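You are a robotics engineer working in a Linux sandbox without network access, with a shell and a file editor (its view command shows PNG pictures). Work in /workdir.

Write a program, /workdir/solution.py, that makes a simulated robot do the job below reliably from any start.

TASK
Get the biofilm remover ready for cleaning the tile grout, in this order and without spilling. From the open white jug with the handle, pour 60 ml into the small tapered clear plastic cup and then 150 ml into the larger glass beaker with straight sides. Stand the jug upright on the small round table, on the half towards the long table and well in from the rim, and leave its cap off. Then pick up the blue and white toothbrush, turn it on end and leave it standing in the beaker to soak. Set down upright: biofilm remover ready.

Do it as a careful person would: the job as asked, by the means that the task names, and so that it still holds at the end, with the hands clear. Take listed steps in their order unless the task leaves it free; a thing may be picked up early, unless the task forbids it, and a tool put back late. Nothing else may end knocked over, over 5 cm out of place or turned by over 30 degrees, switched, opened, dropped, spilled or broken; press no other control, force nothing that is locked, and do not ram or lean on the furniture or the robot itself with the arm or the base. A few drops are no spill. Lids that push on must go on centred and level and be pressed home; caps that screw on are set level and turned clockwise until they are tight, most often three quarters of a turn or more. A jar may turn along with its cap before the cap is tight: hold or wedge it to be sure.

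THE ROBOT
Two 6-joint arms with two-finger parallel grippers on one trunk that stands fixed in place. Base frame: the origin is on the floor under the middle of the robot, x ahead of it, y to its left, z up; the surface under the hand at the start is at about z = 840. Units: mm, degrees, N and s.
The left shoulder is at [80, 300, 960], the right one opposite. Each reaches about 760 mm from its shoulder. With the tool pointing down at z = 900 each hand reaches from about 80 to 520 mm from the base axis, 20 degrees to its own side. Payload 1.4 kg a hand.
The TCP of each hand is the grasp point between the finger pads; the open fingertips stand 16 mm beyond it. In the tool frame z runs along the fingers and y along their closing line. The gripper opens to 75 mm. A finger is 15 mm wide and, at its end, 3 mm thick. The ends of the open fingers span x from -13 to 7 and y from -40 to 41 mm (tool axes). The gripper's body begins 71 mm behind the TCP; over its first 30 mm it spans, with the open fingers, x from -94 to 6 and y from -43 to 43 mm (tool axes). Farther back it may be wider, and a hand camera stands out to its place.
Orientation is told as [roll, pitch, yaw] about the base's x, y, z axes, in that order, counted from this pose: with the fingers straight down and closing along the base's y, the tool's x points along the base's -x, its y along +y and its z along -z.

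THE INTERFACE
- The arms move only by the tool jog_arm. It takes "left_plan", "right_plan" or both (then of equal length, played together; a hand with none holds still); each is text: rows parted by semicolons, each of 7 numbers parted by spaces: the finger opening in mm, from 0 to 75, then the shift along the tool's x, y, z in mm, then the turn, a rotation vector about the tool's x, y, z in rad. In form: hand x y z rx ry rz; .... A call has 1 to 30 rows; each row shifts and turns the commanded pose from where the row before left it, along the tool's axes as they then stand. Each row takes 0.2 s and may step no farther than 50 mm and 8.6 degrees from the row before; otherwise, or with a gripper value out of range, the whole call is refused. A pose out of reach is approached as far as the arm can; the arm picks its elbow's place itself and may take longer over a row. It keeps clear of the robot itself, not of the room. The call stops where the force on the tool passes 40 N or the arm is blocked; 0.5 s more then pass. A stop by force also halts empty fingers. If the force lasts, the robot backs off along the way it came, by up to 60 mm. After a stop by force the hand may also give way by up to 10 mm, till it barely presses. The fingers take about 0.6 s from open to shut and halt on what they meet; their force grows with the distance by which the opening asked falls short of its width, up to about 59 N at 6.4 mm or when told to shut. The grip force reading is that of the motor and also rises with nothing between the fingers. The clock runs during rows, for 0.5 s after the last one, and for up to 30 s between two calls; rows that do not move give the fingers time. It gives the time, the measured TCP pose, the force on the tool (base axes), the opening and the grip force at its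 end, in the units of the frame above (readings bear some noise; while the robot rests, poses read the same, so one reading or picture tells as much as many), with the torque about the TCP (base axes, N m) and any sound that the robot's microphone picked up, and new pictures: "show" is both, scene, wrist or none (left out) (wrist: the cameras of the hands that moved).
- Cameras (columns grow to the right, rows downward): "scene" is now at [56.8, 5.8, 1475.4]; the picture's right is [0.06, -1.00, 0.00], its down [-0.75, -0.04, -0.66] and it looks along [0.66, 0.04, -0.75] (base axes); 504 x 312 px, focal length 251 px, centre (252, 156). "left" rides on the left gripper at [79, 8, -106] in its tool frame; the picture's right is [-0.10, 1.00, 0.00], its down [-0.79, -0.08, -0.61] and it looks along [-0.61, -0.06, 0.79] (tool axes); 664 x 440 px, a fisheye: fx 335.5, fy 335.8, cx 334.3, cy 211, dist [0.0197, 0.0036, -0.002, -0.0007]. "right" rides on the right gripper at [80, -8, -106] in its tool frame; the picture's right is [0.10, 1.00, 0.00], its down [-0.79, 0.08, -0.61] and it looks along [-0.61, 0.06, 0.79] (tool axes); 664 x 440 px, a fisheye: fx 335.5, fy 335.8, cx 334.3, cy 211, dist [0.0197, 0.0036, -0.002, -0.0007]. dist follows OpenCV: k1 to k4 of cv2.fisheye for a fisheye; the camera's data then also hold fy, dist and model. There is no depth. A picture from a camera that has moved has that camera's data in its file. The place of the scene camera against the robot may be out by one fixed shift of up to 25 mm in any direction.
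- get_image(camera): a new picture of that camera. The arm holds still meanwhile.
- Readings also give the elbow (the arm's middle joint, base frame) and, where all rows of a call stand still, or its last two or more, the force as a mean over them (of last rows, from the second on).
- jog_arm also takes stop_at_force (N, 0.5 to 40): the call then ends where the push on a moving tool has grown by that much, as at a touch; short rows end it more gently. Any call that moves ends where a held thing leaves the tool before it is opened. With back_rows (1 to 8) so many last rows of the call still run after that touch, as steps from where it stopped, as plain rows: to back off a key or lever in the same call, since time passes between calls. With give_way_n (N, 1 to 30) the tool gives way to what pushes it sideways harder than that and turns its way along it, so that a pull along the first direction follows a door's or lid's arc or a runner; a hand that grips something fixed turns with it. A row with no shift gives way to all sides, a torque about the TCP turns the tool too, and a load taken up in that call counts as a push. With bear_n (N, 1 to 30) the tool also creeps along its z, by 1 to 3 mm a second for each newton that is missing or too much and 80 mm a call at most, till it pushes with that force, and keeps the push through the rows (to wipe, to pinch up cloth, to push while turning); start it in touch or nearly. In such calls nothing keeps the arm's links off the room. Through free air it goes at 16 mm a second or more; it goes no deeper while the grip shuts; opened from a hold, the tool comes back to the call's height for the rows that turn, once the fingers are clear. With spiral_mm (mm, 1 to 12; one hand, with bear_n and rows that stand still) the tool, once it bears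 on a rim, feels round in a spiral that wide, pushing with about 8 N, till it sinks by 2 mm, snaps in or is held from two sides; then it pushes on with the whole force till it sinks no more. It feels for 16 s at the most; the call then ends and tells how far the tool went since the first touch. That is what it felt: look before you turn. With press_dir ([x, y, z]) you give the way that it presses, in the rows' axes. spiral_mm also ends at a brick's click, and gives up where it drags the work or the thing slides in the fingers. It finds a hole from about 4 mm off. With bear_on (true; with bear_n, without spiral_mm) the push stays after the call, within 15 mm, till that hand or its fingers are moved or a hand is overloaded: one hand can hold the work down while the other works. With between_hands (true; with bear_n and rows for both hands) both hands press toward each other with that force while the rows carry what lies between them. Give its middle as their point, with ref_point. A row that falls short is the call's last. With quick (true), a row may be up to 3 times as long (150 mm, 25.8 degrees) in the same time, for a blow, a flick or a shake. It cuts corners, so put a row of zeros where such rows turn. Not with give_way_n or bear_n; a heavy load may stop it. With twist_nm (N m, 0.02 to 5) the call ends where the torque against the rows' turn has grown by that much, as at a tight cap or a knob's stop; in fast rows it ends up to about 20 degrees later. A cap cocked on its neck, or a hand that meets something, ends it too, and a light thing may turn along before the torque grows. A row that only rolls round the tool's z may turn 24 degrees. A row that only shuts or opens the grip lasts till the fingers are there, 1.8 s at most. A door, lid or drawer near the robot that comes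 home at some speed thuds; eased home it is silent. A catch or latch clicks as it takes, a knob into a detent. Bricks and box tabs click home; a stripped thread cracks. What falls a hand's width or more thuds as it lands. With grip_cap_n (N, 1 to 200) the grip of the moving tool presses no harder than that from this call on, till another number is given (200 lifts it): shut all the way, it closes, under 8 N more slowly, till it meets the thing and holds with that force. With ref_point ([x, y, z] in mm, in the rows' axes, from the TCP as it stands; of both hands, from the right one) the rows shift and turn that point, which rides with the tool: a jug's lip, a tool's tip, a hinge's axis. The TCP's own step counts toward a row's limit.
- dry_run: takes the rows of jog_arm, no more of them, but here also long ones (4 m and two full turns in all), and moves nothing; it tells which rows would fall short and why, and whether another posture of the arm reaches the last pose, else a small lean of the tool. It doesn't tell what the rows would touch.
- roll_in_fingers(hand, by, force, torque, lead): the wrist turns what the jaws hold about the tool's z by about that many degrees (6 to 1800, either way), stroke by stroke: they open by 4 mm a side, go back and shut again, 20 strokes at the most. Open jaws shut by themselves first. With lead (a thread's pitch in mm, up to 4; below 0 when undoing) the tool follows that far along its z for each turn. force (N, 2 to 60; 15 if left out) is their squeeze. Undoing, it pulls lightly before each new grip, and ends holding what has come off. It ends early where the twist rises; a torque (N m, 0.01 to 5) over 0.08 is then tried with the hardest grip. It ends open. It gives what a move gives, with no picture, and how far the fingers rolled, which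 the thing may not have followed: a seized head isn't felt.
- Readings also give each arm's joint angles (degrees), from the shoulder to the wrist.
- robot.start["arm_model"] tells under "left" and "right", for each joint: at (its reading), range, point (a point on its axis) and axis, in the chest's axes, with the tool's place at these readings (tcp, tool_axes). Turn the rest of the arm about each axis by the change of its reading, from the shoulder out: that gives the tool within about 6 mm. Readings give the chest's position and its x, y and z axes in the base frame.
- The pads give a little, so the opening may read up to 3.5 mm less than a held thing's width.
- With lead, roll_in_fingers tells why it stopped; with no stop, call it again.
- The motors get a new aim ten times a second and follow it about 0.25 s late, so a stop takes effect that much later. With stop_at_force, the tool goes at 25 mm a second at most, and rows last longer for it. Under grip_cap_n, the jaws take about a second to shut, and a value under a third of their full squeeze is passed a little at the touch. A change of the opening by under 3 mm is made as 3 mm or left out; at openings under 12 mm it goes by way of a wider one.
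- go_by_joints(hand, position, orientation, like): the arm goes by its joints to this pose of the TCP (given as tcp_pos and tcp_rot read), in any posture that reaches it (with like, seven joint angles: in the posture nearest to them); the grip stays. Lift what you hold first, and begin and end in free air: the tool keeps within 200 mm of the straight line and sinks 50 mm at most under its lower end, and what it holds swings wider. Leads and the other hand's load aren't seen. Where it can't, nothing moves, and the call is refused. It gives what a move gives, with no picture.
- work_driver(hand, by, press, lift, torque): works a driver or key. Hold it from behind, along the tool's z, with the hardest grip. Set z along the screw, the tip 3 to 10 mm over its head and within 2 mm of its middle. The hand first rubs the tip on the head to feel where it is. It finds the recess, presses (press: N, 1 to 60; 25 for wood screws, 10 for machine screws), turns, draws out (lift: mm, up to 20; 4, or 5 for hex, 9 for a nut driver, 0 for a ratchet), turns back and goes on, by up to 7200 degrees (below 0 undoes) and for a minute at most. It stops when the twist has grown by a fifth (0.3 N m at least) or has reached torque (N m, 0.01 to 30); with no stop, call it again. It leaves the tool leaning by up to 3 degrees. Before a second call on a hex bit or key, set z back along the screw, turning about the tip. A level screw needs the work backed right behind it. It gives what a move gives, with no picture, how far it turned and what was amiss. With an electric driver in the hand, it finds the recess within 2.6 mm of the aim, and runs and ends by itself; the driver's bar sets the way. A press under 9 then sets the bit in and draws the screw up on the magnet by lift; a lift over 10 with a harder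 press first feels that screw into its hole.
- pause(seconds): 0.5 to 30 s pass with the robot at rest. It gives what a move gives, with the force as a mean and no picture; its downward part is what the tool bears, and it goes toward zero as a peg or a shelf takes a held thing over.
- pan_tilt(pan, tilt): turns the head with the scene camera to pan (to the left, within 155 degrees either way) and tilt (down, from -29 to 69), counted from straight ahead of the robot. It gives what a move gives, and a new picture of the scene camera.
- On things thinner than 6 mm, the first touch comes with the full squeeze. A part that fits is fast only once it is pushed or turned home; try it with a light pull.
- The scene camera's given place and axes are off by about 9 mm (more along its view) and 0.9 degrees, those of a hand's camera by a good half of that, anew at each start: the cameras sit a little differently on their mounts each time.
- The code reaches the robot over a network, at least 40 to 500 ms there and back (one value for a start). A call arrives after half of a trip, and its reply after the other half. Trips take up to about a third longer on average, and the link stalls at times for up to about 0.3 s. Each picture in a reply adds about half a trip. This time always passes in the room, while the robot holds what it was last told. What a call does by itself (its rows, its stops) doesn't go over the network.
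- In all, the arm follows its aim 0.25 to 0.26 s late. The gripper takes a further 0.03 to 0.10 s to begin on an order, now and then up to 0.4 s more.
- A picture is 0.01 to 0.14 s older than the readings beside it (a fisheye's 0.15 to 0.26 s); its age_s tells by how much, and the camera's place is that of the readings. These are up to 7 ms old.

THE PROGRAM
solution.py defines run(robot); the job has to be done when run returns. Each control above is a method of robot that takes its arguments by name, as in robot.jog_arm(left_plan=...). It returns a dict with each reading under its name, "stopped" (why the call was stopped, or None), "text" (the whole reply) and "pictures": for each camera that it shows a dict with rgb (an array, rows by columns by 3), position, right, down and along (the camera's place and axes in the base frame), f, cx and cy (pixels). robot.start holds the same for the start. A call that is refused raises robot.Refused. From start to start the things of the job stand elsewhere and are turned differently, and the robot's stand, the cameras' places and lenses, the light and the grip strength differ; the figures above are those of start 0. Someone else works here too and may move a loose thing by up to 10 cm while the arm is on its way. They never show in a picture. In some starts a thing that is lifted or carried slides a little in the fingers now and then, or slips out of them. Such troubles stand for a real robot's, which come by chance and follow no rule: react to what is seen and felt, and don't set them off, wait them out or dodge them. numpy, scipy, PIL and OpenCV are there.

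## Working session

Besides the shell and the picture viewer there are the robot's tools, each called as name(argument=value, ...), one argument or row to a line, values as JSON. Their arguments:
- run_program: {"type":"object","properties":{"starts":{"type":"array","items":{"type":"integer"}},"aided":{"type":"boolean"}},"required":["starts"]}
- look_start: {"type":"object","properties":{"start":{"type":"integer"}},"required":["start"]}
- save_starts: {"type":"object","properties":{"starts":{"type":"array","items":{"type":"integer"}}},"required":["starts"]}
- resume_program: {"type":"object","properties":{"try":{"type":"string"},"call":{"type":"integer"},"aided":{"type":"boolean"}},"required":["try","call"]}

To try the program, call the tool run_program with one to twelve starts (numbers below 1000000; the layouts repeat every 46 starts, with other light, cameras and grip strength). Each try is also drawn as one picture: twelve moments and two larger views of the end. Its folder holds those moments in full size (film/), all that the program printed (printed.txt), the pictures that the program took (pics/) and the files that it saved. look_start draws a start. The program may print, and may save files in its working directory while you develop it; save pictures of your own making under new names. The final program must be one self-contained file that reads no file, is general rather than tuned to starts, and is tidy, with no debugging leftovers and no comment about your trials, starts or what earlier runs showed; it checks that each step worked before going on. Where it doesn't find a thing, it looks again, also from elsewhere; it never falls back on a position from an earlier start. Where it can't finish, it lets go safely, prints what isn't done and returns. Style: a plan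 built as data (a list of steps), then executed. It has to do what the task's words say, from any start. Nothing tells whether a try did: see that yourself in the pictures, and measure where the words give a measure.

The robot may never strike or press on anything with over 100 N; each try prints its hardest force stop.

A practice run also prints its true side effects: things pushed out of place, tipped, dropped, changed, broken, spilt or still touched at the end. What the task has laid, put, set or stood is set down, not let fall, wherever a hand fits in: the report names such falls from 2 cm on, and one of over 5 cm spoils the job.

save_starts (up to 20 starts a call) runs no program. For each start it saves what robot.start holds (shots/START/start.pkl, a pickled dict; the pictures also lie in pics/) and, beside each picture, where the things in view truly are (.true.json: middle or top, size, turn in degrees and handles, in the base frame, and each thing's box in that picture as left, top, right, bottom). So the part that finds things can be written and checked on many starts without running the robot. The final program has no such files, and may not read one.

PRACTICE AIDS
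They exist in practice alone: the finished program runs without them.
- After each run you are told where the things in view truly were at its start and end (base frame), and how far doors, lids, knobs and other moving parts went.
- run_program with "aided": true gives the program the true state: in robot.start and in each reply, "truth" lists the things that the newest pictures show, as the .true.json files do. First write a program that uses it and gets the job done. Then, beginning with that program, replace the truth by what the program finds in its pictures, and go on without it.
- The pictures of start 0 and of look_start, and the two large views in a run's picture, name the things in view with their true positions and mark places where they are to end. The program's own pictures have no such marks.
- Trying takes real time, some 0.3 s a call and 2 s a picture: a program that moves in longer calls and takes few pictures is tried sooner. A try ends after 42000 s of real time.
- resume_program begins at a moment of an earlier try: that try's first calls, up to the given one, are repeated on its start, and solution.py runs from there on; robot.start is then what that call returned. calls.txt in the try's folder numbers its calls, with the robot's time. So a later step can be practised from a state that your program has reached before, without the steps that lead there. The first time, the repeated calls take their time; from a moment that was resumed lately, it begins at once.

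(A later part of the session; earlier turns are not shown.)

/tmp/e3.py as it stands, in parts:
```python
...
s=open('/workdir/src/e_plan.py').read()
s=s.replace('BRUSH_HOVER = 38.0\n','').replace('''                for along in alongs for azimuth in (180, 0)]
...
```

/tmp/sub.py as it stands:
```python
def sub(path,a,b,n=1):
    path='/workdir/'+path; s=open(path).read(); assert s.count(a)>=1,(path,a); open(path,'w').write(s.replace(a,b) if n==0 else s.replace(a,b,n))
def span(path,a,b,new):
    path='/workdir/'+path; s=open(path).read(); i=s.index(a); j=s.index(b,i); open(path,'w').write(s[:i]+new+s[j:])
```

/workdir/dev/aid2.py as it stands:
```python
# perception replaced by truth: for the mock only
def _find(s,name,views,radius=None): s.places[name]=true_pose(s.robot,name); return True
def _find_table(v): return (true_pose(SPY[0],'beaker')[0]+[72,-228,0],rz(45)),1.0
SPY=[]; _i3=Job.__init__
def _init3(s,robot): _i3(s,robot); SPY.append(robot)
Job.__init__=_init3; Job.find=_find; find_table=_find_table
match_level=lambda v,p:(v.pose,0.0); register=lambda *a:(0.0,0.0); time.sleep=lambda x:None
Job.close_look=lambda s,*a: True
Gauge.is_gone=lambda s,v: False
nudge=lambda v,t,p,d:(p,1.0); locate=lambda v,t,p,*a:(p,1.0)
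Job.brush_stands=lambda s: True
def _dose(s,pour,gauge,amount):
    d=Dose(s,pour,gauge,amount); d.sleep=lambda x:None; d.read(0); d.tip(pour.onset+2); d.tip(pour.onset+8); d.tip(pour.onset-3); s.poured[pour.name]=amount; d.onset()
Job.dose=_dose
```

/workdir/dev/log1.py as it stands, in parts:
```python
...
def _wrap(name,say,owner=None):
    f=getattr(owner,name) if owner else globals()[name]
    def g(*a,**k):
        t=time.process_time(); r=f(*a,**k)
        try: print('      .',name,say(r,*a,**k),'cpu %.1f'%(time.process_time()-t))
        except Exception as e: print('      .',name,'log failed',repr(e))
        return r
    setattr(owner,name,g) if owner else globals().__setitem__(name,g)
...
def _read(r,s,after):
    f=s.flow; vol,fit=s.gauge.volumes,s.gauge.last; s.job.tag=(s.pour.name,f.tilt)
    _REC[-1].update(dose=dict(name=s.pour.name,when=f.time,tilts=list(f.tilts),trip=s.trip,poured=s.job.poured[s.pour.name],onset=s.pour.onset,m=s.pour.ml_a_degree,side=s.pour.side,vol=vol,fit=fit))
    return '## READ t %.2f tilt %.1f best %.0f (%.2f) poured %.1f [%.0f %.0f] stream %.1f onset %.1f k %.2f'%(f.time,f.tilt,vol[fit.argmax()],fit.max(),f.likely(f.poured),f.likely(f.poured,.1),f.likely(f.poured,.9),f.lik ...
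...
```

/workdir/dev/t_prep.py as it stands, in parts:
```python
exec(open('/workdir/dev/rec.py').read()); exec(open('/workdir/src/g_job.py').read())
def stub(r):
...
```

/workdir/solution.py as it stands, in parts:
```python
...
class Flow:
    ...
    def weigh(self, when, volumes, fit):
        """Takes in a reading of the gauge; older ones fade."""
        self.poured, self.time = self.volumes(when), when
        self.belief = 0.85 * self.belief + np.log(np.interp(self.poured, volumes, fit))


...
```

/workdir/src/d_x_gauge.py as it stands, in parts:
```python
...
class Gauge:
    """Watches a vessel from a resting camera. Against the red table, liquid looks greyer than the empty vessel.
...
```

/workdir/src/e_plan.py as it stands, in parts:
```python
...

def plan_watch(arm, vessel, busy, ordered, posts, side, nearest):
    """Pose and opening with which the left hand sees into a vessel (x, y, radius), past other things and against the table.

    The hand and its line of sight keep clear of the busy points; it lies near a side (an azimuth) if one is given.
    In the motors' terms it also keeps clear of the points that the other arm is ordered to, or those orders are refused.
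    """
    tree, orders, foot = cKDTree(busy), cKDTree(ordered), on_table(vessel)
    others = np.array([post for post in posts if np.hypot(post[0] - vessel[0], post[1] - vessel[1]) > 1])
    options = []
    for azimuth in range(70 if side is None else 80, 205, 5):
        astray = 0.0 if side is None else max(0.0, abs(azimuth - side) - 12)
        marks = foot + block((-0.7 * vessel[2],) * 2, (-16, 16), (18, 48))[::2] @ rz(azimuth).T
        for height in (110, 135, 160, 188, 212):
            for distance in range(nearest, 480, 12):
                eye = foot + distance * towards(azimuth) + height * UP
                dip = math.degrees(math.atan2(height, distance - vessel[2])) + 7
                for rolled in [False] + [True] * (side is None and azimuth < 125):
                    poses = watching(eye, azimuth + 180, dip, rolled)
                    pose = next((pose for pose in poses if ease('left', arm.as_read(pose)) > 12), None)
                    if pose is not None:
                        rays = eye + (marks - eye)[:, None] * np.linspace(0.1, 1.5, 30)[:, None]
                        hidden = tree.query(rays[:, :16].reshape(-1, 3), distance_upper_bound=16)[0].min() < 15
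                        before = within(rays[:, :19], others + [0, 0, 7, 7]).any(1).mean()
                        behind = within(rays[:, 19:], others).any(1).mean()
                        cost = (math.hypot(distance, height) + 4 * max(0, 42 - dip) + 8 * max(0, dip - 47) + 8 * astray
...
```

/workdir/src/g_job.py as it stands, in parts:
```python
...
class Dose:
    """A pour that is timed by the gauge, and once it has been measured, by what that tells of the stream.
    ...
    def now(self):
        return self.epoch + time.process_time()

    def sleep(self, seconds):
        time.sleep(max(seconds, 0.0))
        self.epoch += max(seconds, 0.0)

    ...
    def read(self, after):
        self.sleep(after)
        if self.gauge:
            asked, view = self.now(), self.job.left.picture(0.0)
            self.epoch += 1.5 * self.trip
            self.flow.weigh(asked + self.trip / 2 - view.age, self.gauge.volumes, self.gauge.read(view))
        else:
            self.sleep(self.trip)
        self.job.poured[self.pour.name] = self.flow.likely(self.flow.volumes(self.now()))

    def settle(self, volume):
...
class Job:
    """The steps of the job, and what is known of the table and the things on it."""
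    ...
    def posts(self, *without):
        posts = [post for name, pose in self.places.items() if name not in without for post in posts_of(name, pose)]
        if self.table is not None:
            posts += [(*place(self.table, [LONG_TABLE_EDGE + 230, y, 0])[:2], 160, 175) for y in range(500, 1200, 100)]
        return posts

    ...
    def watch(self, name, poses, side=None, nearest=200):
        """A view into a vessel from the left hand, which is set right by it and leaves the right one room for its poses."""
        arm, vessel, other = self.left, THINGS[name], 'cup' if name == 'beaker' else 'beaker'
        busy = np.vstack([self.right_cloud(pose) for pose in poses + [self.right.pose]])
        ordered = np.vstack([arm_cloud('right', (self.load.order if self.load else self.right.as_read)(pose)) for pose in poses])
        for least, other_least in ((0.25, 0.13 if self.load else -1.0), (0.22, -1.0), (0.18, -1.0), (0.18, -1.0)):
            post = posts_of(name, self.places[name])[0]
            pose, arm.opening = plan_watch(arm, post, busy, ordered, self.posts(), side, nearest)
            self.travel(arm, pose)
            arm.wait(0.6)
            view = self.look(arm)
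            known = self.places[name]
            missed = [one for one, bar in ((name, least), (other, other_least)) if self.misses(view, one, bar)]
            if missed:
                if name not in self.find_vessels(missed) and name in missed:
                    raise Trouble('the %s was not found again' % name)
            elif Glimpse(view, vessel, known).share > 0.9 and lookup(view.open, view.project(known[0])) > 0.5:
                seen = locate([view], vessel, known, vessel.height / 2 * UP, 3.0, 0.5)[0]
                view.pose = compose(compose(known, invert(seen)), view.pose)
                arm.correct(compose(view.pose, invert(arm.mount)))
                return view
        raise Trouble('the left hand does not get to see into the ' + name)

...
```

```bash
cd /workdir; cat > /tmp/e1.py <<'EOF'
exec(open('/tmp/sub.py').read())
sub('src/e_plan.py',"def plan_watch(arm, vessel, busy, ordered, posts, side, nearest):","def plan_watch(arm, vessel, busy, ordered, posts, side, nearest, may_roll):")
sub('src/e_plan.py',"[True] * (side is None and azimuth < 125)","[True] * (may_roll and azimuth < 125)")
sub('src/g_job.py',"self.posts(), side, nearest)\n            self.travel","self.posts(), side, nearest, name == 'cup')\n            self.travel")
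EOF
python3 /tmp/e1.py; grep -n "plan_watch" src/*.py dev/*.py | head
cat > dev/aid3.py <<'EOF'
# mock: run the real dose with a stand-in for the gauge and the sounding
Job.dose=_dose0
Dose.sleep=lambda s,x: setattr(s,'epoch',s.epoch+max(x,0))
_ans=[20,21,40,41,58]
def sound(*a): return _ans.pop(0) if _ans else 148.
Gauge.read=lambda s,v: np.ones(len(s.volumes))
EOF
sed -i 's/^Job.dose=_dose$/_dose0=Job.dose; Job.dose=_dose/' dev/aid2.py
sed -i "s/vol,fit=s.gauge.volumes,s.gauge.last;/vol,fit=(s.gauge.volumes,s.gauge.last) if s.gauge else (np.zeros(1),np.zeros(1));/" dev/log1.py
cat >> dev/log1.py <<'EOF'

_wrap('sound',lambda r,*a:'## SOUND %s'%r)
_wrap('measure',lambda r,s,p,a:'## MEASURE %s %s'%(p.name,r),Job)
EOF
dev/mk.sh 3000 aid2.py aid3.py log1.py
(timeout 170 python3 dev/mock2.py 20 | sed -E 's/\|.*h[0-9]+//' > /tmp/m1.txt 2>&1 &) ; timeout 170 python3 dev/mock2.py 25 | sed -E 's/\|.*h[0-9]+//' > /tmp/m2.txt 2>&1; sleep 3; cat /tmp/m1.txt /tmp/m2.txt; grep -h "##" /tmp/mock20/log.txt | cut -c1-150 | head -120
```

```text
src/e_plan.py:309:def plan_watch(arm, vessel, busy, ordered, posts, side, nearest, may_roll):
src/g_job.py:377:            pose, arm.opening = plan_watch(arm, post, busy, ordered, self.posts(), side, nearest, name == 'cup')
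dev/plan3.py:17:        w=plan_watch(V,busy,posts,55)
dev/plan8.py:14:        w=plan_watch(posts_of(n,P[n])[0],busy,posts); e=place(w,CAMERA_ON_TOOL['left'])-P[n][0]
dev/pourx.py:29:            try: s.travel(s.left,plan_watch(posts_of(name,s.places[name])[0],s.right.cloud(),s.posts(),h)); s.tag=(name,'after',h); s.left.picture()
dev/t_prep.py:23:                    w=plan_watch(j.left,posts_of(name,j.places[name])[0],busy,o,j.posts(),None,200)[0]; e=place(w,CAMERA_ON_TOOL['left'])-j.places[name][0]
dev/t_watch5.py:4:    try: w=plan_watch(j.left,posts_of('cup',j.places['cup'])[0],busy,ordered,j.posts(),None,200)[0]
25   OK Biof
## survey () @0
## take_jug () @0
## pour ('cup', 60.0) @16
      . watch ## WATCH cup az 80 dist 212 high 188 cpu 2.6 @20
      . prepare ## PLAN cup side 65 heading -1 lip z 102 onset 67.2 grip [-17.5  -0.  122. ] cpu 3.9 @20
      . sight_lip ## LIP cup true lip-vessel [ -1.7  -3.6 189.7] believed-true [ 0.1 -0.  -0. ] tilt 44.0 true 44.0 turn err [-0.  0.  0.] cpu 0.0 @20
      . sight_lip ## LIP cup true lip-vessel [ -1.8  -3.7 175.5] believed-true [ 0.  0. -0.] tilt 43.8 true 43.8 turn err [-0.  0.  0.] cpu 0.0 @20
      . sight_lip ## LIP cup true lip-vessel [ -1.8  -3.6 140.3] believed-true [-0.   0.1 -0. ] tilt 57.3 true 57.3 turn err [-0.  0.  0.] cpu 0.0 @20
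      . tip ## TIP 61.3 got 61.3 trip 0.62 true 61.3 lip ahead/aside/z [ -4.   -0.  127.6] cpu 0.0 @20
      . read ## READ t 50.47 tilt 61.3 best 0 (1.00) poured 0.0 [0 0] stream 0.0 onset 67.1 k 1.14 cpu 0.0 @20
      . tip ## TIP 65.3 got 65.3 trip 0.62 true 65.3 lip ahead/aside/z [ -4.   -0.  114.7] cpu 0.0 @20
      . read ## READ t 52.47 tilt 65.3 best 0 (1.00) poured 0.0 [0 2] stream 0.0 onset 67.1 k 1.14 cpu 0.0 @20
      . tip ## TIP 68.1 got 68.1 trip 0.62 true 68.1 lip ahead/aside/z [ -4.1  -0.  105.8] cpu 0.0 @20
      . read ## READ t 54.47 tilt 68.1 best 0 (1.00) poured 0.4 [0 17] stream 0.8 onset 67.1 k 1.14 cpu 0.0 @20
      . tip ## TIP 69.5 got 69.5 trip 0.62 true 69.5 lip ahead/aside/z [ -4.   -0.  102.4] cpu 0.0 @20
      . read ## READ t 56.47 tilt 69.5 best 0 (1.00) poured 4.2 [0 50] stream 4.8 onset 67.1 k 1.14 cpu 0.0 @20
      . tip ## TIP 70.9 got 70.9 trip 0.62 true 70.9 lip ahead/aside/z [ -4.   -0.  102.4] cpu 0.0 @20
      . read ## READ t 58.47 tilt 70.9 best 0 (1.00) poured 16.1 [0 89] stream 9.7 onset 67.1 k 1.14 cpu 0.0 @20
      . read ## READ t 59.42 tilt 70.9 best 0 (1.00) poured 24.4 [0 107] stream 8.0 onset 67.1 k 1.14 cpu 0.0 @20
      . read ## READ t 60.37 tilt 70.9 best 0 (1.00) poured 31.5 [0 122] stream 6.8 onset 67.1 k 1.14 cpu 0.0 @20
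      . read ## READ t 61.32 tilt 70.9 best 0 (1.00) poured 37.4 [0 132] stream 5.8 onset 67.1 k 1.14 cpu 0.0 @20
      . read ## READ t 62.26 tilt 70.9 best 0 (1.00) poured 42.5 [0 141] stream 5.0 onset 67.1 k 1.14 cpu 0.0 @20
      . read ## READ t 63.21 tilt 70.9 best 0 (1.00) poured 47.0 [0 148] stream 4.3 onset 67.1 k 1.14 cpu 0.0 @20
      . read ## READ t 64.16 tilt 70.9 best 0 (1.00) poured 50.8 [0 154] stream 3.8 onset 67.1 k 1.14 cpu 0.0 @20
      . read ## READ t 65.10 tilt 70.9 best 0 (1.00) poured 54.1 [0 159] stream 3.3 onset 67.1 k 1.14 cpu 0.0 @20
      . tip ## TIP 60.9 got 60.1 trip 0.62 true 60.1 lip ahead/aside/z [ -6.4  -2.8 133.6] cpu 0.0 @20
      . read ## READ t 68.27 tilt 60.1 best 0 (1.00) poured 59.4 [0 167] stream 0.0 onset 67.1 k 1.14 cpu 0.0 @20
      . read ## READ t 69.51 tilt 60.1 best 0 (1.00) poured 59.4 [0 167] stream 0.0 onset 67.1 k 1.14 cpu 0.0 @20
      . read ## READ t 70.75 tilt 60.1 best 0 (1.00) poured 59.4 [0 167] stream 0.0 onset 67.1 k 1.14 cpu 0.0 @20
      . sound ## SOUND 20 cpu 0.0 @20
      . sound ## SOUND 21 cpu 0.0 @20
      . measure ## MEASURE cup 21 cpu 0.0 @20
      . tip ## TIP 60.1 got 60.4 trip 0.62 true 60.4 lip ahead/aside/z [ -3.3   0.9 130.5] cpu 0.0 @20
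      . tip ## TIP 64.4 got 64.5 trip 0.62 true 64.5 lip ahead/aside/z [ -3.8   0.3 117.5] cpu 0.0 @20
      . read ## READ t 73.00 tilt 64.5 best 0 (0.00) poured 21.0 [21 21] stream 0.0 onset 68.9 k 1.06 cpu 0.0 @20
      . tip ## TIP 68.5 got 68.5 trip 0.62 true 68.5 lip ahead/aside/z [ -3.9   0.1 104.6] cpu 0.0 @20
      . read ## READ t 73.00 tilt 68.5 best 0 (0.00) poured 21.0 [21 21] stream 0.0 onset 68.9 k 1.06 cpu 0.0 @20
      . tip ## TIP 72.5 got 72.5 trip 0.62 true 72.5 lip ahead/aside/z [ -4.    0.1 102.3] cpu 0.0 @20
      . read ## READ t 73.00 tilt 72.5 best 0 (0.00) poured 21.0 [21 21] stream 7.5 onset 68.9 k 1.06 cpu 0.0 @20
      . read ## READ t 73.00 tilt 72.5 best 0 (0.00) poured 21.0 [21 21] stream 7.5 onset 68.9 k 1.06 cpu 0.0 @20
      . read ## READ t 73.00 tilt 72.5 best 0 (0.00) poured 21.0 [21 21] stream 7.5 onset 68.9 k 1.06 cpu 0.0 @20
      . read ## READ t 73.00 tilt 72.5 best 0 (0.00) poured 21.0 [21 21] stream 7.5 onset 68.9 k 1.06 cpu 0.0 @20
      . read ## READ t 73.00 tilt 72.5 best 0 (0.00) poured 21.0 [21 21] stream 7.5 onset 68.9 k 1.06 cpu 0.0 @20
      . read ## READ t 73.00 tilt 72.5 best 0 (0.00) poured 21.0 [21 21] stream 7.5 onset 68.9 k 1.06 cpu 0.0 @20
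      . read ## READ t 73.00 tilt 72.5 best 0 (0.00) poured 21.0 [21 21] stream 7.5 onset 68.9 k 1.06 cpu 0.0 @20
      . read ## READ t 73.00 tilt 72.5 best 0 (0.00) poured 21.0 [21 21] stream 7.5 onset 68.9 k 1.06 cpu 0.0 @20
      . read ## READ t 73.00 tilt 72.5 best 0 (0.00) poured 21.0 [21 21] stream 7.5 onset 68.9 k 1.06 cpu 0.0 @20
      . tip ## TIP 62.5 got 62.2 trip 0.62 true 62.2 lip ahead/aside/z [ -4.8  -0.9 126. ] cpu 0.0 @20
      . read ## READ t 73.00 tilt 62.2 best 0 (0.00) poured 21.0 [21 21] stream 0.0 onset 68.9 k 1.06 cpu 0.0 @20
      . read ## READ t 73.00 tilt 62.2 best 0 (0.00) poured 21.0 [21 21] stream 0.0 onset 68.9 k 1.06 cpu 0.0 @20
      . read ## READ t 73.00 tilt 62.2 best 0 (0.00) poured 21.0 [21 21] stream 0.0 onset 68.9 k 1.06 cpu 0.0 @20
      . sound ## SOUND 40 cpu 0.0 @20
      . sound ## SOUND 41 cpu 0.0 @20
      . measure ## MEASURE cup 41 cpu 0.0 @20
      . tip ## TIP 62.2 got 62.3 trip 0.62 true 62.3 lip ahead/aside/z [ -3.7   0.3 124.4] cpu 0.0 @20
      . tip ## TIP 66.3 got 66.3 trip 0.62 true 66.3 lip ahead/aside/z [ -3.9   0.1 111.4] cpu 0.0 @20
      . read ## READ t 83.00 tilt 66.3 best 0 (0.00) poured 41.0 [41 41] stream 0.0 onset 68.9 k 1.35 cpu 0.0 @20
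      . tip ## TIP 70.3 got 70.3 trip 0.62 true 70.3 lip ahead/aside/z [ -4.    0.  102.3] cpu 0.0 @20
      . read ## READ t 83.00 tilt 70.3 best 0 (0.00) poured 41.0 [41 41] stream 0.0 onset 68.9 k 1.35 cpu 0.0 @20
      . tip ## TIP 72.3 got 72.3 trip 0.62 true 72.3 lip ahead/aside/z [ -4.    0.  102.3] cpu 0.0 @20
      . read ## READ t 83.00 tilt 72.3 best 0 (0.00) poured 41.0 [41 41] stream 5.7 onset 68.9 k 1.35 cpu 0.0 @20
      . read ## READ t 83.00 tilt 72.3 best 0 (0.00) poured 41.0 [41 41] stream 5.7 onset 68.9 k 1.35 cpu 0.0 @20
      . read ## READ t 83.00 tilt 72.3 best 0 (0.00) poured 41.0 [41 41] stream 5.7 onset 68.9 k 1.35 cpu 0.0 @20
      . tip ## TIP 62.3 got 62.2 trip 0.62 true 62.2 lip ahead/aside/z [ -4.3  -0.3 125.3] cpu 0.0 @20
      . read ## READ t 83.00 tilt 62.2 best 0 (0.00) poured 41.0 [41 41] stream 0.0 onset 68.9 k 1.35 cpu 0.0 @20
      . read ## READ t 83.00 tilt 62.2 best 0 (0.00) poured 41.0 [41 41] stream 0.0 onset 68.9 k 1.35 cpu 0.0 @20
      . read ## READ t 83.00 tilt 62.2 best 0 (0.00) poured 41.0 [41 41] stream 0.0 onset 68.9 k 1.35 cpu 0.0 @20
      . sound ## SOUND 58 cpu 0.0 @20
      . measure ## MEASURE cup 58 cpu 0.0 @20
## pour ('beaker', 150.0) @20
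      . watch ## WATCH beaker az 105 dist 212 high 110 cpu 1.4 @24
      . prepare ## PLAN beaker side 90 heading 16 lip z 121 onset 78.4 grip [-17.5  -0.  122. ] cpu 3.2 @24
      . sight_lip ## LIP beaker true lip-vessel [  1.1  -3.9 198.3] believed-true [ 0.   0.  -0.1] tilt 44.0 true 44.0 turn err [-0. -0.  0.] cpu 0.0 
      . sight_lip ## LIP beaker true lip-vessel [  1.1  -3.9 178.9] believed-true [ 0. -0. -0.] tilt 44.0 true 44.0 turn err [-0. -0.  0.] cpu 0.0 @24
      . sight_lip ## LIP beaker true lip-vessel [  1.1  -3.8 123.2] believed-true [-0. -0. -0.] tilt 69.8 true 69.8 turn err [-0.  0.  0.] cpu 0.0 @24
      . tip ## TIP 73.8 got 73.8 trip 0.63 true 73.8 lip ahead/aside/z [ -4.  -0. 121.] cpu 0.0 @24
      . read ## READ t 129.47 tilt 73.8 best 0 (1.00) poured 0.0 [0 0] stream 0.0 onset 79.7 k 1.14 cpu 0.0 @24
      . tip ## TIP 77.8 got 77.8 trip 0.63 true 77.8 lip ahead/aside/z [ -4.    0.  121.2] cpu 0.0 @24
      . read ## READ t 131.47 tilt 77.8 best 0 (1.00) poured 0.0 [0 1] stream 0.0 onset 79.7 k 1.14 cpu 0.0 @24
      . tip ## TIP 81.8 got 81.8 trip 0.63 true 81.8 lip ahead/aside/z [ -4.   -0.  121.1] cpu 0.0 @24
      . read ## READ t 133.48 tilt 81.8 best 0 (1.00) poured 1.5 [0 19] stream 3.3 onset 79.7 k 1.14 cpu 0.0 @24
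      . tip ## TIP 84.6 got 84.6 trip 0.63 true 84.6 lip ahead/aside/z [ -4.  -0. 121.] cpu 0.0 @24
      . read ## READ t 135.47 tilt 84.6 best 0 (1.00) poured 15.3 [0 72] stream 16.1 onset 79.7 k 1.14 cpu 0.0 @24
      . read ## READ t 136.43 tilt 84.6 best 0 (1.00) poured 29.0 [1 102] stream 12.7 onset 79.7 k 1.14 cpu 0.0 @24
      . tip ## TIP 86.7 got 86.7 trip 0.63 true 86.7 lip ahead/aside/z [ -4.   0. 121.] cpu 0.0 @24
      . read ## READ t 138.47 tilt 86.7 best 0 (1.00) poured 57.3 [6 151] stream 20.6 onset 79.7 k 1.14 cpu 0.0 @24
      . read ## READ t 139.43 tilt 86.7 best 0 (1.00) poured 74.7 [12 174] stream 15.7 onset 79.7 k 1.14 cpu 0.0 @24
      . tip ## TIP 87.9 got 87.9 trip 0.63 true 87.9 lip ahead/aside/z [ -4.   -0.  121.1] cpu 0.0 @24
      . read ## READ t 141.48 tilt 87.9 best 0 (1.00) poured 105.0 [25 213] stream 16.8 onset 79.7 k 1.14 cpu 0.0 @24
      . read ## READ t 142.43 tilt 87.9 best 0 (1.00) poured 119.5 [32 230] stream 13.0 onset 79.7 k 1.14 cpu 0.0 @24
      . read ## READ t 143.38 tilt 87.9 best 0 (1.00) poured 130.7 [39 243] stream 10.3 onset 79.7 k 1.14 cpu 0.0 @24
      . read ## READ t 144.33 tilt 87.9 best 0 (1.00) poured 139.9 [45 254] stream 8.4 onset 79.7 k 1.14 cpu 0.0 @24
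      . tip ## TIP 77.9 got 77.9 trip 0.63 true 77.9 lip ahead/aside/z [ -4.1  -0.1 120.9] cpu 0.0 @24
      . read ## READ t 147.27 tilt 77.9 best 0 (1.00) poured 151.0 [52 267] stream 0.0 onset 79.7 k 1.14 cpu 0.0 @24
      . read ## READ t 148.52 tilt 77.9 best 0 (1.00) poured 151.0 [52 267] stream 0.0 onset 79.7 k 1.14 cpu 0.0 @24
      . read ## READ t 149.77 tilt 77.9 best 0 (1.00) poured 151.0 [52 267] stream 0.0 onset 79.7 k 1.14 cpu 0.0 @24
      . sound ## SOUND 148.0 cpu 0.0 @24
      . measure ## MEASURE beaker 148.0 cpu 0.0 @24
## stand_jug () @24
## take_brush () @25
## soak_brush () @39
      . watch ## WATCH beaker az 165 dist 300 high 135 cpu 1.1 @40
```

```bash
cd /workdir; for r in 028 029 030 031 032 033; do ls -d runs/${r}_* | wc -l; stat -c '%y %n' runs/${r}_*/printed.txt | sort | sed -n '1p;$p'; done; ls runs | cut -c1-3 | uniq -c | tr '\n' ' '; head -c 600 runs/033_start200/calls.txt; tail -n 3 runs/033_start200/log.txt
```

```text
12
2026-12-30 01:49:19.465207749 +0000 runs/028_start36/printed.txt
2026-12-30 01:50:25.938566322 +0000 runs/028_start27/printed.txt
8
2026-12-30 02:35:46.487559695 +0000 runs/029_start38/printed.txt
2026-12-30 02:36:27.421535192 +0000 runs/029_start24/printed.txt
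12
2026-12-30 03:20:48.631901003 +0000 runs/030_start82/printed.txt
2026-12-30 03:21:51.072373231 +0000 runs/030_start64/printed.txt
12
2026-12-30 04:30:52.611249549 +0000 runs/031_start82/printed.txt
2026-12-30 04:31:50.591246945 +0000 runs/031_start80/printed.txt
12
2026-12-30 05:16:33.838284817 +0000 runs/032_start122/printed.txt
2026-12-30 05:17:39.539123493 +0000 runs/032_start99/printed.txt
12
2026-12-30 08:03:02.138677880 +0000 runs/033_start220/printed.txt
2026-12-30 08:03:50.546675706 +0000 runs/033_start204/printed.txt
      1 005       1 006       1 007       1 008       1 009       1 010       4 011       1 012       1 013       1 014       2 015       3 016       1 017       1 018       1 019       3 020       6 021       6 022       1 023      12 024       6 025       6 026       5 027      12 028       8 029      12 030      12 031      12 032      12 033 1 1.3 s jog_arm
2 2.6 s jog_arm
3 3.9 s jog_arm
4 6.2 s jog_arm
5 7.4 s pan_tilt
6 16.0 s jog_arm
7 16.6 s get_image
8 20.2 s jog_arm
9 20.8 s get_image
10 26.6 s jog_arm
11 33.7 s jog_arm
12 34.3 s get_image
13 54.8 s jog_arm
14 55.7 s jog_arm
15 56.3 s get_image
16 58.2 s jog_arm
17 59.1 s jog_arm
18 61.0 s jog_arm
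19 64.8 s jog_arm
20 65.7 s jog_arm
21 67.2 s jog_arm
22 68.4 s jog_arm
23 72.0 s jog_arm
24 72.6 s get_image
25 77.3 s jog_arm
26 78.2 s jog_arm
27 79.1 s jog_arm
28 79.7 s get_image
29 81.5 s jog_arm
30 82.3 s jog_arm
31 83.2 s jog_arm
32 84.7 s jog_arm
33 86.0 s jog_arm
34 86.9225 t=356.3 jog_arm left travel/steer/play [289.7, 373.0, 1038.9] w 75.0 F [-3.1, -0.4, -2.9]  @5854
Biofilm remover ready: about 71 ml in the cup, 147 ml in the beaker. @5854
## END @5854
```

```bash
cd /workdir; cat > /tmp/e2.py <<'EOF'
exec(open('/tmp/sub.py').read())
sub('src/g_job.py',"            self.sleep(self.trip)\n","            self.sleep(self.trip)\n            self.flow.weigh(self.now(), (0, 1), (1, 1))\n")
EOF
python3 /tmp/e2.py; for r in 020 021 023 026 029 033; do echo $r $(grep -h "## END" runs/${r}_*/log.txt | sed 's/## END @//' | tr '\n' ' '); done; cat /tmp/m1.txt
dev/mk.sh 3000 aid2.py aid3.py log1.py; timeout 80 python3 dev/mock2.py 25 | sed -E 's/\|.*h[0-9]+//'; grep -h "## READ\|MEASURE\|TIP" /tmp/mock25/log.txt | cut -c1-110 | sed -n 20,50p
cat src/[a-z]_*.py > solution.py; python3 -c "import ast;ast.parse(open('solution.py').read())"; python3 -m pyflakes solution.py 2>&1 | head; grep -n "open(\|print(\|truth" solution.py; cp solution.py bak/clean_ctx17a.py
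```

```text
020
021 12 11 12 11 14 11
023 56
026 2441 1983 2930 3169 3149 723
029 437 421 609 550 656 617 459 772
033 5854 5438 7368 6085 6148 5435 5836 6154 6338 5814 5596 6374
20   OK Biof
25   OK Biof
      . read ## READ t 76.72 tilt 69.6 best 0 (1.00) poured 59.1 [0 160] stream 0.0 onset 76.2 k 1.14 cpu 0.0 
      . measure ## MEASURE cup 21 cpu 0.0 @25
      . tip ## TIP 69.6 got 70.0 trip 0.62 true 70.0 lip ahead/aside/z [-6.2  0.6 99.2] cpu 0.0 @25
      . tip ## TIP 74.0 got 74.0 trip 0.62 true 74.0 lip ahead/aside/z [-7.1 -0.  92.8] cpu 0.0 @25
      . read ## READ t 83.94 tilt 74.0 best 0 (0.00) poured 21.0 [21 21] stream 0.0 onset 78.1 k 1.06 cpu 0.0 
      . tip ## TIP 78.0 got 78.0 trip 0.62 true 78.0 lip ahead/aside/z [-6.9 -0.2 94. ] cpu 0.0 @25
      . read ## READ t 84.94 tilt 78.0 best 0 (0.00) poured 21.0 [21 21] stream 0.0 onset 78.1 k 1.06 cpu 0.0 
      . tip ## TIP 82.0 got 82.0 trip 0.62 true 82.0 lip ahead/aside/z [-7.  -0.  93.6] cpu 0.0 @25
      . read ## READ t 85.94 tilt 82.0 best 0 (0.00) poured 27.8 [26 31] stream 6.7 onset 78.1 k 1.06 cpu 0.0 
      . read ## READ t 86.57 tilt 82.0 best 0 (0.00) poured 31.8 [29 36] stream 6.0 onset 78.1 k 1.06 cpu 0.0 
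      . read ## READ t 87.21 tilt 82.0 best 0 (0.00) poured 35.5 [32 41] stream 5.5 onset 78.1 k 1.06 cpu 0.0 
      . read ## READ t 87.84 tilt 82.0 best 0 (0.00) poured 38.7 [34 45] stream 4.9 onset 78.1 k 1.06 cpu 0.0 
      . read ## READ t 88.47 tilt 82.0 best 0 (0.00) poured 41.7 [37 49] stream 4.5 onset 78.1 k 1.06 cpu 0.0 
      . read ## READ t 89.10 tilt 82.0 best 0 (0.00) poured 44.4 [39 52] stream 4.1 onset 78.1 k 1.06 cpu 0.0 
      . read ## READ t 89.73 tilt 82.0 best 0 (0.00) poured 46.9 [41 55] stream 3.8 onset 78.1 k 1.06 cpu 0.0 
      . read ## READ t 90.36 tilt 82.0 best 0 (0.00) poured 49.2 [43 58] stream 3.5 onset 78.1 k 1.06 cpu 0.0 
      . read ## READ t 91.00 tilt 82.0 best 0 (0.00) poured 51.4 [45 60] stream 3.2 onset 78.1 k 1.06 cpu 0.0 
      . tip ## TIP 72.0 got 71.7 trip 0.62 true 71.7 lip ahead/aside/z [-7.3 -0.4 95.7] cpu 0.0 @25
      . read ## READ t 87.74 tilt 71.7 best 0 (0.00) poured 51.4 [45 60] stream 0.0 onset 78.1 k 1.06 cpu 0.0 
      . read ## READ t 88.67 tilt 71.7 best 0 (0.00) poured 51.4 [45 60] stream 0.0 onset 78.1 k 1.06 cpu 0.0 
      . read ## READ t 89.59 tilt 71.7 best 0 (0.00) poured 51.4 [45 60] stream 0.0 onset 78.1 k 1.06 cpu 0.0 
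      . measure ## MEASURE cup 41 cpu 0.0 @25
      . tip ## TIP 71.7 got 71.7 trip 0.62 true 71.7 lip ahead/aside/z [-6.8  0.1 93.6] cpu 0.0 @25
      . tip ## TIP 75.7 got 75.7 trip 0.62 true 75.7 lip ahead/aside/z [-6.9 -0.  93.2] cpu 0.0 @25
      . read ## READ t 95.94 tilt 75.7 best 0 (0.00) poured 41.0 [41 41] stream 0.0 onset 77.6 k 0.80 cpu 0.0 
      . tip ## TIP 79.7 got 79.7 trip 0.62 true 79.7 lip ahead/aside/z [-6.9 -0.1 93.6] cpu 0.0 @25
      . read ## READ t 96.94 tilt 79.7 best 0 (0.00) poured 41.0 [41 41] stream 0.0 onset 77.6 k 0.80 cpu 0.0 
      . tip ## TIP 83.3 got 83.3 trip 0.62 true 83.3 lip ahead/aside/z [-7.  -0.  93.6] cpu 0.0 @25
      . read ## READ t 97.94 tilt 83.3 best 0 (0.00) poured 46.3 [45 47] stream 5.1 onset 77.6 k 0.80 cpu 0.0 
      . read ## READ t 98.57 tilt 83.3 best 0 (0.00) poured 49.4 [48 51] stream 4.7 onset 77.6 k 0.80 cpu 0.0 
      . tip ## TIP 73.3 got 73.1 trip 0.62 true 73.1 lip ahead/aside/z [-7.1 -0.2 94.4] cpu 0.0 @25
python3.13: No module named pyflakes
2444:            print('Stopped: %s. Not done: %s.' % (trouble, '; '.join(words for words, _, _ in PLAN[index:])))
2449:    print('Biofilm remover ready: about %(cup).0f ml in the cup, %(beaker).0f ml in the beaker.' % job.poured)
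```

run_program(
  starts=[336,342,350,301],
)

```text
start 336: the program ran to its end; ended at 457 s after 247 calls; force stops 0; side effects: none; picture: runs/034_start336/film.png
truly, at the start (base frame, mm): biofilm remover jug middle [650.0, -182.0, 938.0], turned -95.0 degrees; dosing cup middle [760.0, -80.0, 874.0], turned 64.0 degrees; lab beaker middle [656.0, -4.0, 887.0], turned 135.0 degrees; round table end top [766.0, -193.0, 840.0], turned 135.0 degrees; toothbrush middle [552.0, -85.0, 848.0], turned -135.0 degrees; jug cap middle [629.0, -332.0, 851.0], turned 135.0 degrees; measuring jug middle [438.0, 580.0, 912.0], turned 155.0 degrees; stirring rod middle [700.0, 361.0, 843.0], turned 143.0 degrees; pail handle middle [792.0, -307.0, 912.0], turned to -0.0 degrees (shut 0.0, open 251.0); meter hood middle [660.0, 603.0, 904.0], turned to -0.0 degrees (shut 0.0, open 105.0)
truly, at the end (base frame, mm): biofilm remover jug middle [667.0, -153.0, 938.0], turned -144.0 degrees; dosing cup middle [760.0, -80.0, 874.0], turned 63.0 degrees; lab beaker middle [656.0, -4.0, 887.0], turned 135.0 degrees; round table end top [766.0, -193.0, 840.0], turned 135.0 degrees; toothbrush middle [668.0, 13.0, 931.0], turned -134.0 degrees; measuring jug middle [438.0, 580.0, 912.0], turned 155.0 degrees; stirring rod middle [700.0, 361.0, 843.0], turned 143.0 degrees
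truly, parts that move: pail handle turns from 0 (shut) to 251 (open) degrees: -0 at the start, -0 to 8.6 on the way, -0 at the end; meter hood turns from 0 (shut) to 105 (open) degrees: -0 at the start, -0 to -0 on the way, -0 at the end
Biofilm remover ready: about 54 ml in the cup, 142 ml in the beaker.

start 342: the program ran to its end; ended at 321 s after 217 calls; force stops 0; side effects: none; picture: runs/034_start342/film.png
truly, at the start (base frame, mm): biofilm remover jug middle [559.0, -130.0, 938.0], turned -150.0 degrees; dosing cup middle [730.0, -52.0, 874.0], turned -168.0 degrees; lab beaker middle [621.0, 32.0, 887.0], turned 135.0 degrees; round table end top [730.0, -158.0, 840.0], turned 135.0 degrees; toothbrush middle [516.0, -49.0, 848.0], turned -135.0 degrees; jug cap middle [594.0, -297.0, 851.0], turned 135.0 degrees; stirring rod middle [665.0, 396.0, 843.0], turned 143.0 degrees; measuring jug middle [403.0, 615.0, 912.0], turned 155.0 degrees; pail handle middle [756.0, -271.0, 912.0], turned to -0.0 degrees (shut 0.0, open 251.0); meter hood middle [625.0, 639.0, 904.0], turned to -0.0 degrees (shut 0.0, open 105.0); tablet pail middle [823.0, -204.0, 930.0], turned 135.0 degrees
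truly, at the end (base frame, mm): biofilm remover jug middle [611.0, -103.0, 938.0], turned -152.0 degrees; dosing cup middle [730.0, -52.0, 874.0], turned -168.0 degrees; lab beaker middle [621.0, 32.0, 887.0], turned 135.0 degrees; round table end top [730.0, -158.0, 840.0], turned 135.0 degrees; toothbrush middle [632.0, 49.0, 931.0], turned -130.0 degrees; measuring jug middle [403.0, 615.0, 912.0], turned 155.0 degrees; stirring rod middle [665.0, 396.0, 843.0], turned 143.0 degrees; meter hood middle [625.0, 639.0, 904.0], turned to -0.0 degrees (shut 0.0, open 105.0)
truly, parts that move: pail handle turns from 0 (shut) to 251 (open) degrees: -0 at the start, -0 to 16.1 on the way, -0 at the end; meter hood turns from 0 (shut) to 105 (open) degrees: -0 at the start, -0 to -0 on the way, -0 at the end
Biofilm remover ready: about 59 ml in the cup, 150 ml in the beaker.

start 350: the program ran to its end; ended at 339 s after 225 calls; force stops 0; side effects: none; picture: runs/034_start350/film.png
truly, at the start (base frame, mm): biofilm remover jug middle [585.0, -136.0, 938.0], turned -73.0 degrees; dosing cup middle [706.0, -93.0, 874.0], turned 121.0 degrees; lab beaker middle [621.0, 32.0, 887.0], turned 135.0 degrees; round table end top [730.0, -158.0, 840.0], turned 135.0 degrees; toothbrush middle [516.0, -49.0, 848.0], turned -135.0 degrees; jug cap middle [594.0, -297.0, 851.0], turned 135.0 degrees; stirring rod middle [665.0, 396.0, 843.0], turned 143.0 degrees; measuring jug middle [403.0, 615.0, 912.0], turned 155.0 degrees; pail handle middle [756.0, -271.0, 912.0], turned to -0.0 degrees (shut 0.0, open 251.0); meter hood middle [625.0, 639.0, 904.0], turned to -0.0 degrees (shut 0.0, open 105.0); tablet pail middle [823.0, -204.0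, 930.0], turned 135.0 degrees
truly, at the end (base frame, mm): biofilm remover jug middle [618.0, -125.0, 938.0], turned 135.0 degrees; dosing cup middle [706.0, -93.0, 874.0], turned 121.0 degrees; lab beaker middle [621.0, 32.0, 887.0], turned 135.0 degrees; round table end top [730.0, -158.0, 840.0], turned 135.0 degrees; toothbrush middle [638.0, 42.0, 931.0], turned -151.0 degrees; measuring jug middle [403.0, 615.0, 912.0], turned 155.0 degrees; stirring rod middle [665.0, 396.0, 843.0], turned 143.0 degrees; meter hood middle [625.0, 639.0, 904.0], turned to -0.0 degrees (shut 0.0, open 105.0); jug cap middle [594.0, -297.0, 851.0], turned 135.0 degrees
truly, parts that move: pail handle turns from 0 (shut) to 251 (open) degrees: -0 at the start, -0 to -0 on the way, -0 at the end; meter hood turns from 0 (shut) to 105 (open) degrees: -0 at the start, -0 to -0 on the way, -0 at the end
Biofilm remover ready: about 59 ml in the cup, 159 ml in the beaker.

start 301: the program ran to its end; ended at 372 s after 250 calls; force stops 0; side effects: none; picture: runs/034_start301/film.png
truly, at the start (base frame, mm): biofilm remover jug middle [567.0, -75.0, 938.0], turned 67.0 degrees; dosing cup middle [668.0, 12.0, 874.0], turned -111.0 degrees; lab beaker middle [621.0, 102.0, 887.0], turned 135.0 degrees; round table end top [730.0, -87.0, 840.0], turned 135.0 degrees; toothbrush middle [499.0, -7.0, 848.0], turned 49.0 degrees; jug cap middle [594.0, -226.0, 851.0], turned 135.0 degrees; stirring rod middle [665.0, 467.0, 843.0], turned 143.0 degrees; pail handle middle [756.0, -201.0, 912.0], turned to -0.0 degrees (shut 0.0, open 251.0); measuring jug middle [403.0, 686.0, 912.0], turned 155.0 degrees
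truly, at the end (base frame, mm): biofilm remover jug middle [629.0, -53.0, 938.0], turned 164.0 degrees; dosing cup middle [668.0, 12.0, 874.0], turned -111.0 degrees; lab beaker middle [621.0, 102.0, 887.0], turned 135.0 degrees; round table end top [730.0, -87.0, 840.0], turned 135.0 degrees; toothbrush middle [635.0, 118.0, 931.0], turned -136.0 degrees; stirring rod middle [665.0, 467.0, 843.0], turned 143.0 degrees
truly, parts that move: pail handle turns from 0 (shut) to 251 (open) degrees: -0 at the start, -0 to -0 on the way, -0 at the end
Biofilm remover ready: about 62 ml in the cup, 147 ml in the beaker.
```

```bash
cd /workdir; cmp solution.py bak/clean_ctx17a.py && echo same; cat dev/own.py; cat dev/t_amounts.py; ls runs/034_start336 runs/034_start336/pics | head -120
```

```text
same
exec(open('/workdir/dev/gd.py').read())
def own_views(d,o):
    """right-camera views at the poised stance before and after a dose"""
    R=REC(d); first=o['reads'][0][0]['n']; last=o['reads'][-1][0]['n']
    B=[r for r in R if 'pic' in r and r['pic'].endswith('right.png') and r['n']<first][-3:]
    A=[r for r in R if 'pic' in r and r['pic'].endswith('right.png') and r['n']>last][:3]
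    def mk(r):
        v=RV(d,r['n'],R)[0]; last=[x for x in R if x['n']<=r['n'] and 'time_s' in x][-1]
        if r['grip'] is not None:
            v.jug=compose(v.tool,invert(r['grip'])); v.blind(v.project(place(v.jug,JUG_BODY)))
        return v
    return [mk(r) for r in B],[mk(r) for r in A]
def upcrop(ves,pose,v,size=300,mls=(30,60,90),gain=1.3):
    a,b=v.project(pose[0]),v.project(place(pose,[0,0,ves.height])); c=(a+b)/2; u=(b-a); L=np.linalg.norm(u); u/=L
    w=np.linalg.norm(v.project(pose[0]+30*v.pose[1][:,0])-a)*2
    sc=size*.72/w; A=sc*np.array([[-u[1],u[0]],[-u[0],-u[1]]]); M=np.c_[A,np.array([size*.4,size/2])-A@c]
    im=cv2.warpAffine(np.clip(v.rgb[:,:,::-1]*gain,0,255).astype(np.uint8),M,(int(size*.8),size),flags=cv2.INTER_CUBIC)
    for ml in mls:
        z=np.interp(ml,ves.volume(np.arange(90.)),np.arange(90.))
        for p in v.project(place(pose,ring(ves.inner(z),z,count=20))): cv2.circle(im,tuple((M@np.r_[p,1]).round().astype(int)),1,(0,255,255) if ml in(60,150) else (255,255,0),-1)
    return im
def sheet2(L,n,path='/workdir/dev/g.png'):
    L=list(L)
    while len(L)%n: L.append(L[0]*0)
    cv2.imwrite(path,np.vstack([np.hstack(L[k:k+n]) for k in range(0,len(L),n)]))
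def cup_doses(*pats):
    for p in pats:
        for d in sorted(glob.glob(f'/workdir/runs/{p}_start*')):
            d=os.path.basename(d)
            if os.path.exists(f'/workdir/runs/{d}/rec.pkl'):
                for o in doses(d):
                    if o['name']=='cup': yield d,o
if __name__=='__main__':
    import sys; L=[]
    for d,o in cup_doses(*sys.argv[1:]):
        B,A=own_views(d,o)
        if not A: continue
        v=A[0]; pose,sc=locate([v],o['vessel'],o['pose'],np.array([0,0,40.]),10,1.5)
        im=upcrop(o['vessel'],pose,v,330,(60,)); cv2.putText(im,'%s %.0f s%.2f'%(d[1:3]+'/'+d.split('start')[1],o['reads'][-1][0]['dose']['poured'],sc),(3,16),0,.55,(255,255,255),2); L.append(im)
    sheet2(L,6)
exec(open('/workdir/dev/gd.py').read())
import sys
rows={'cup':[],'beaker':[]}
for d in sorted(glob.glob(f'/workdir/runs/{sys.argv[1]}_start*')):
    d=os.path.basename(d)
    for o in doses(d):
        r,v=o['reads'][-1]; ves=o['vessel']
        pose,sc=locate([o['zero'][0]],ves,o['pose'],np.array([0,0,40.]),5,1.0); o['pose']=pose
        im=vcrop(o,v,330,True); cv2.putText(im,'%s %.0f'%(d.split('start')[1],r['dose']['poured']),(3,16),0,.55,(255,255,255),2); rows[o['name']].append(im)
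for n,L in rows.items():
    while len(L)%6: L.append(L[0]*0)
    cv2.imwrite(f'/workdir/dev/g_{n}.png',np.vstack([np.hstack(L[k:k+6]) for k in range(0,len(L),6)]))
runs/034_start336:
calls.txt
film
film.png
pics
printed.txt
solution.py

runs/034_start336/pics:
000_left.json
000_left.png
000_right.json
000_right.png
000_scene.json
000_scene.png
006_scene.json
006_scene.png
009_left.json
009_left.png
011_left.json
011_left.png
016_right.json
016_right.png
021_right.json
021_right.png
031_right.json
031_right.png
036_right.json
036_right.png
039_right.json
039_right.png
046_right.json
046_right.png
048_right.json
048_right.png
053_left.json
053_left.png
056_right.json
056_right.png
058_right.json
058_right.png
061_right.json
061_right.png
063_left.json
063_left.png
065_right.json
065_right.png
066_left.json
066_left.png
068_right.json
068_right.png
069_left.json
069_left.png
072_left.json
072_left.png
073_left.json
073_left.png
074_left.json
074_left.png
077_left.json
077_left.png
080_left.json
080_left.png
082_left.json
082_left.png
083_left.json
083_left.png
084_left.json
084_left.png
085_left.json
085_left.png
086_left.json
086_left.png
087_left.json
087_left.png
089_left.json
089_left.png
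091_left.json
091_left.png
092_left.json
092_left.png
094_right.json
094_right.png
096_right.json
096_right.png
099_right.json
099_right.png
101_right.json
101_right.png
103_right.json
103_right.png
107_right.json
107_right.png
109_right.json
109_right.png
111_right.json
111_right.png
115_left.json
115_left.png
117_right.json
117_right.png
119_right.json
119_right.png
122_right.json
122_right.png
124_right.json
124_right.png
126_right.json
126_right.png
127_left.json
127_left.png
129_right.json
129_right.png
130_left.json
130_left.png
133_right.json
133_right.png
134_left.json
134_left.png
136_left.json
```

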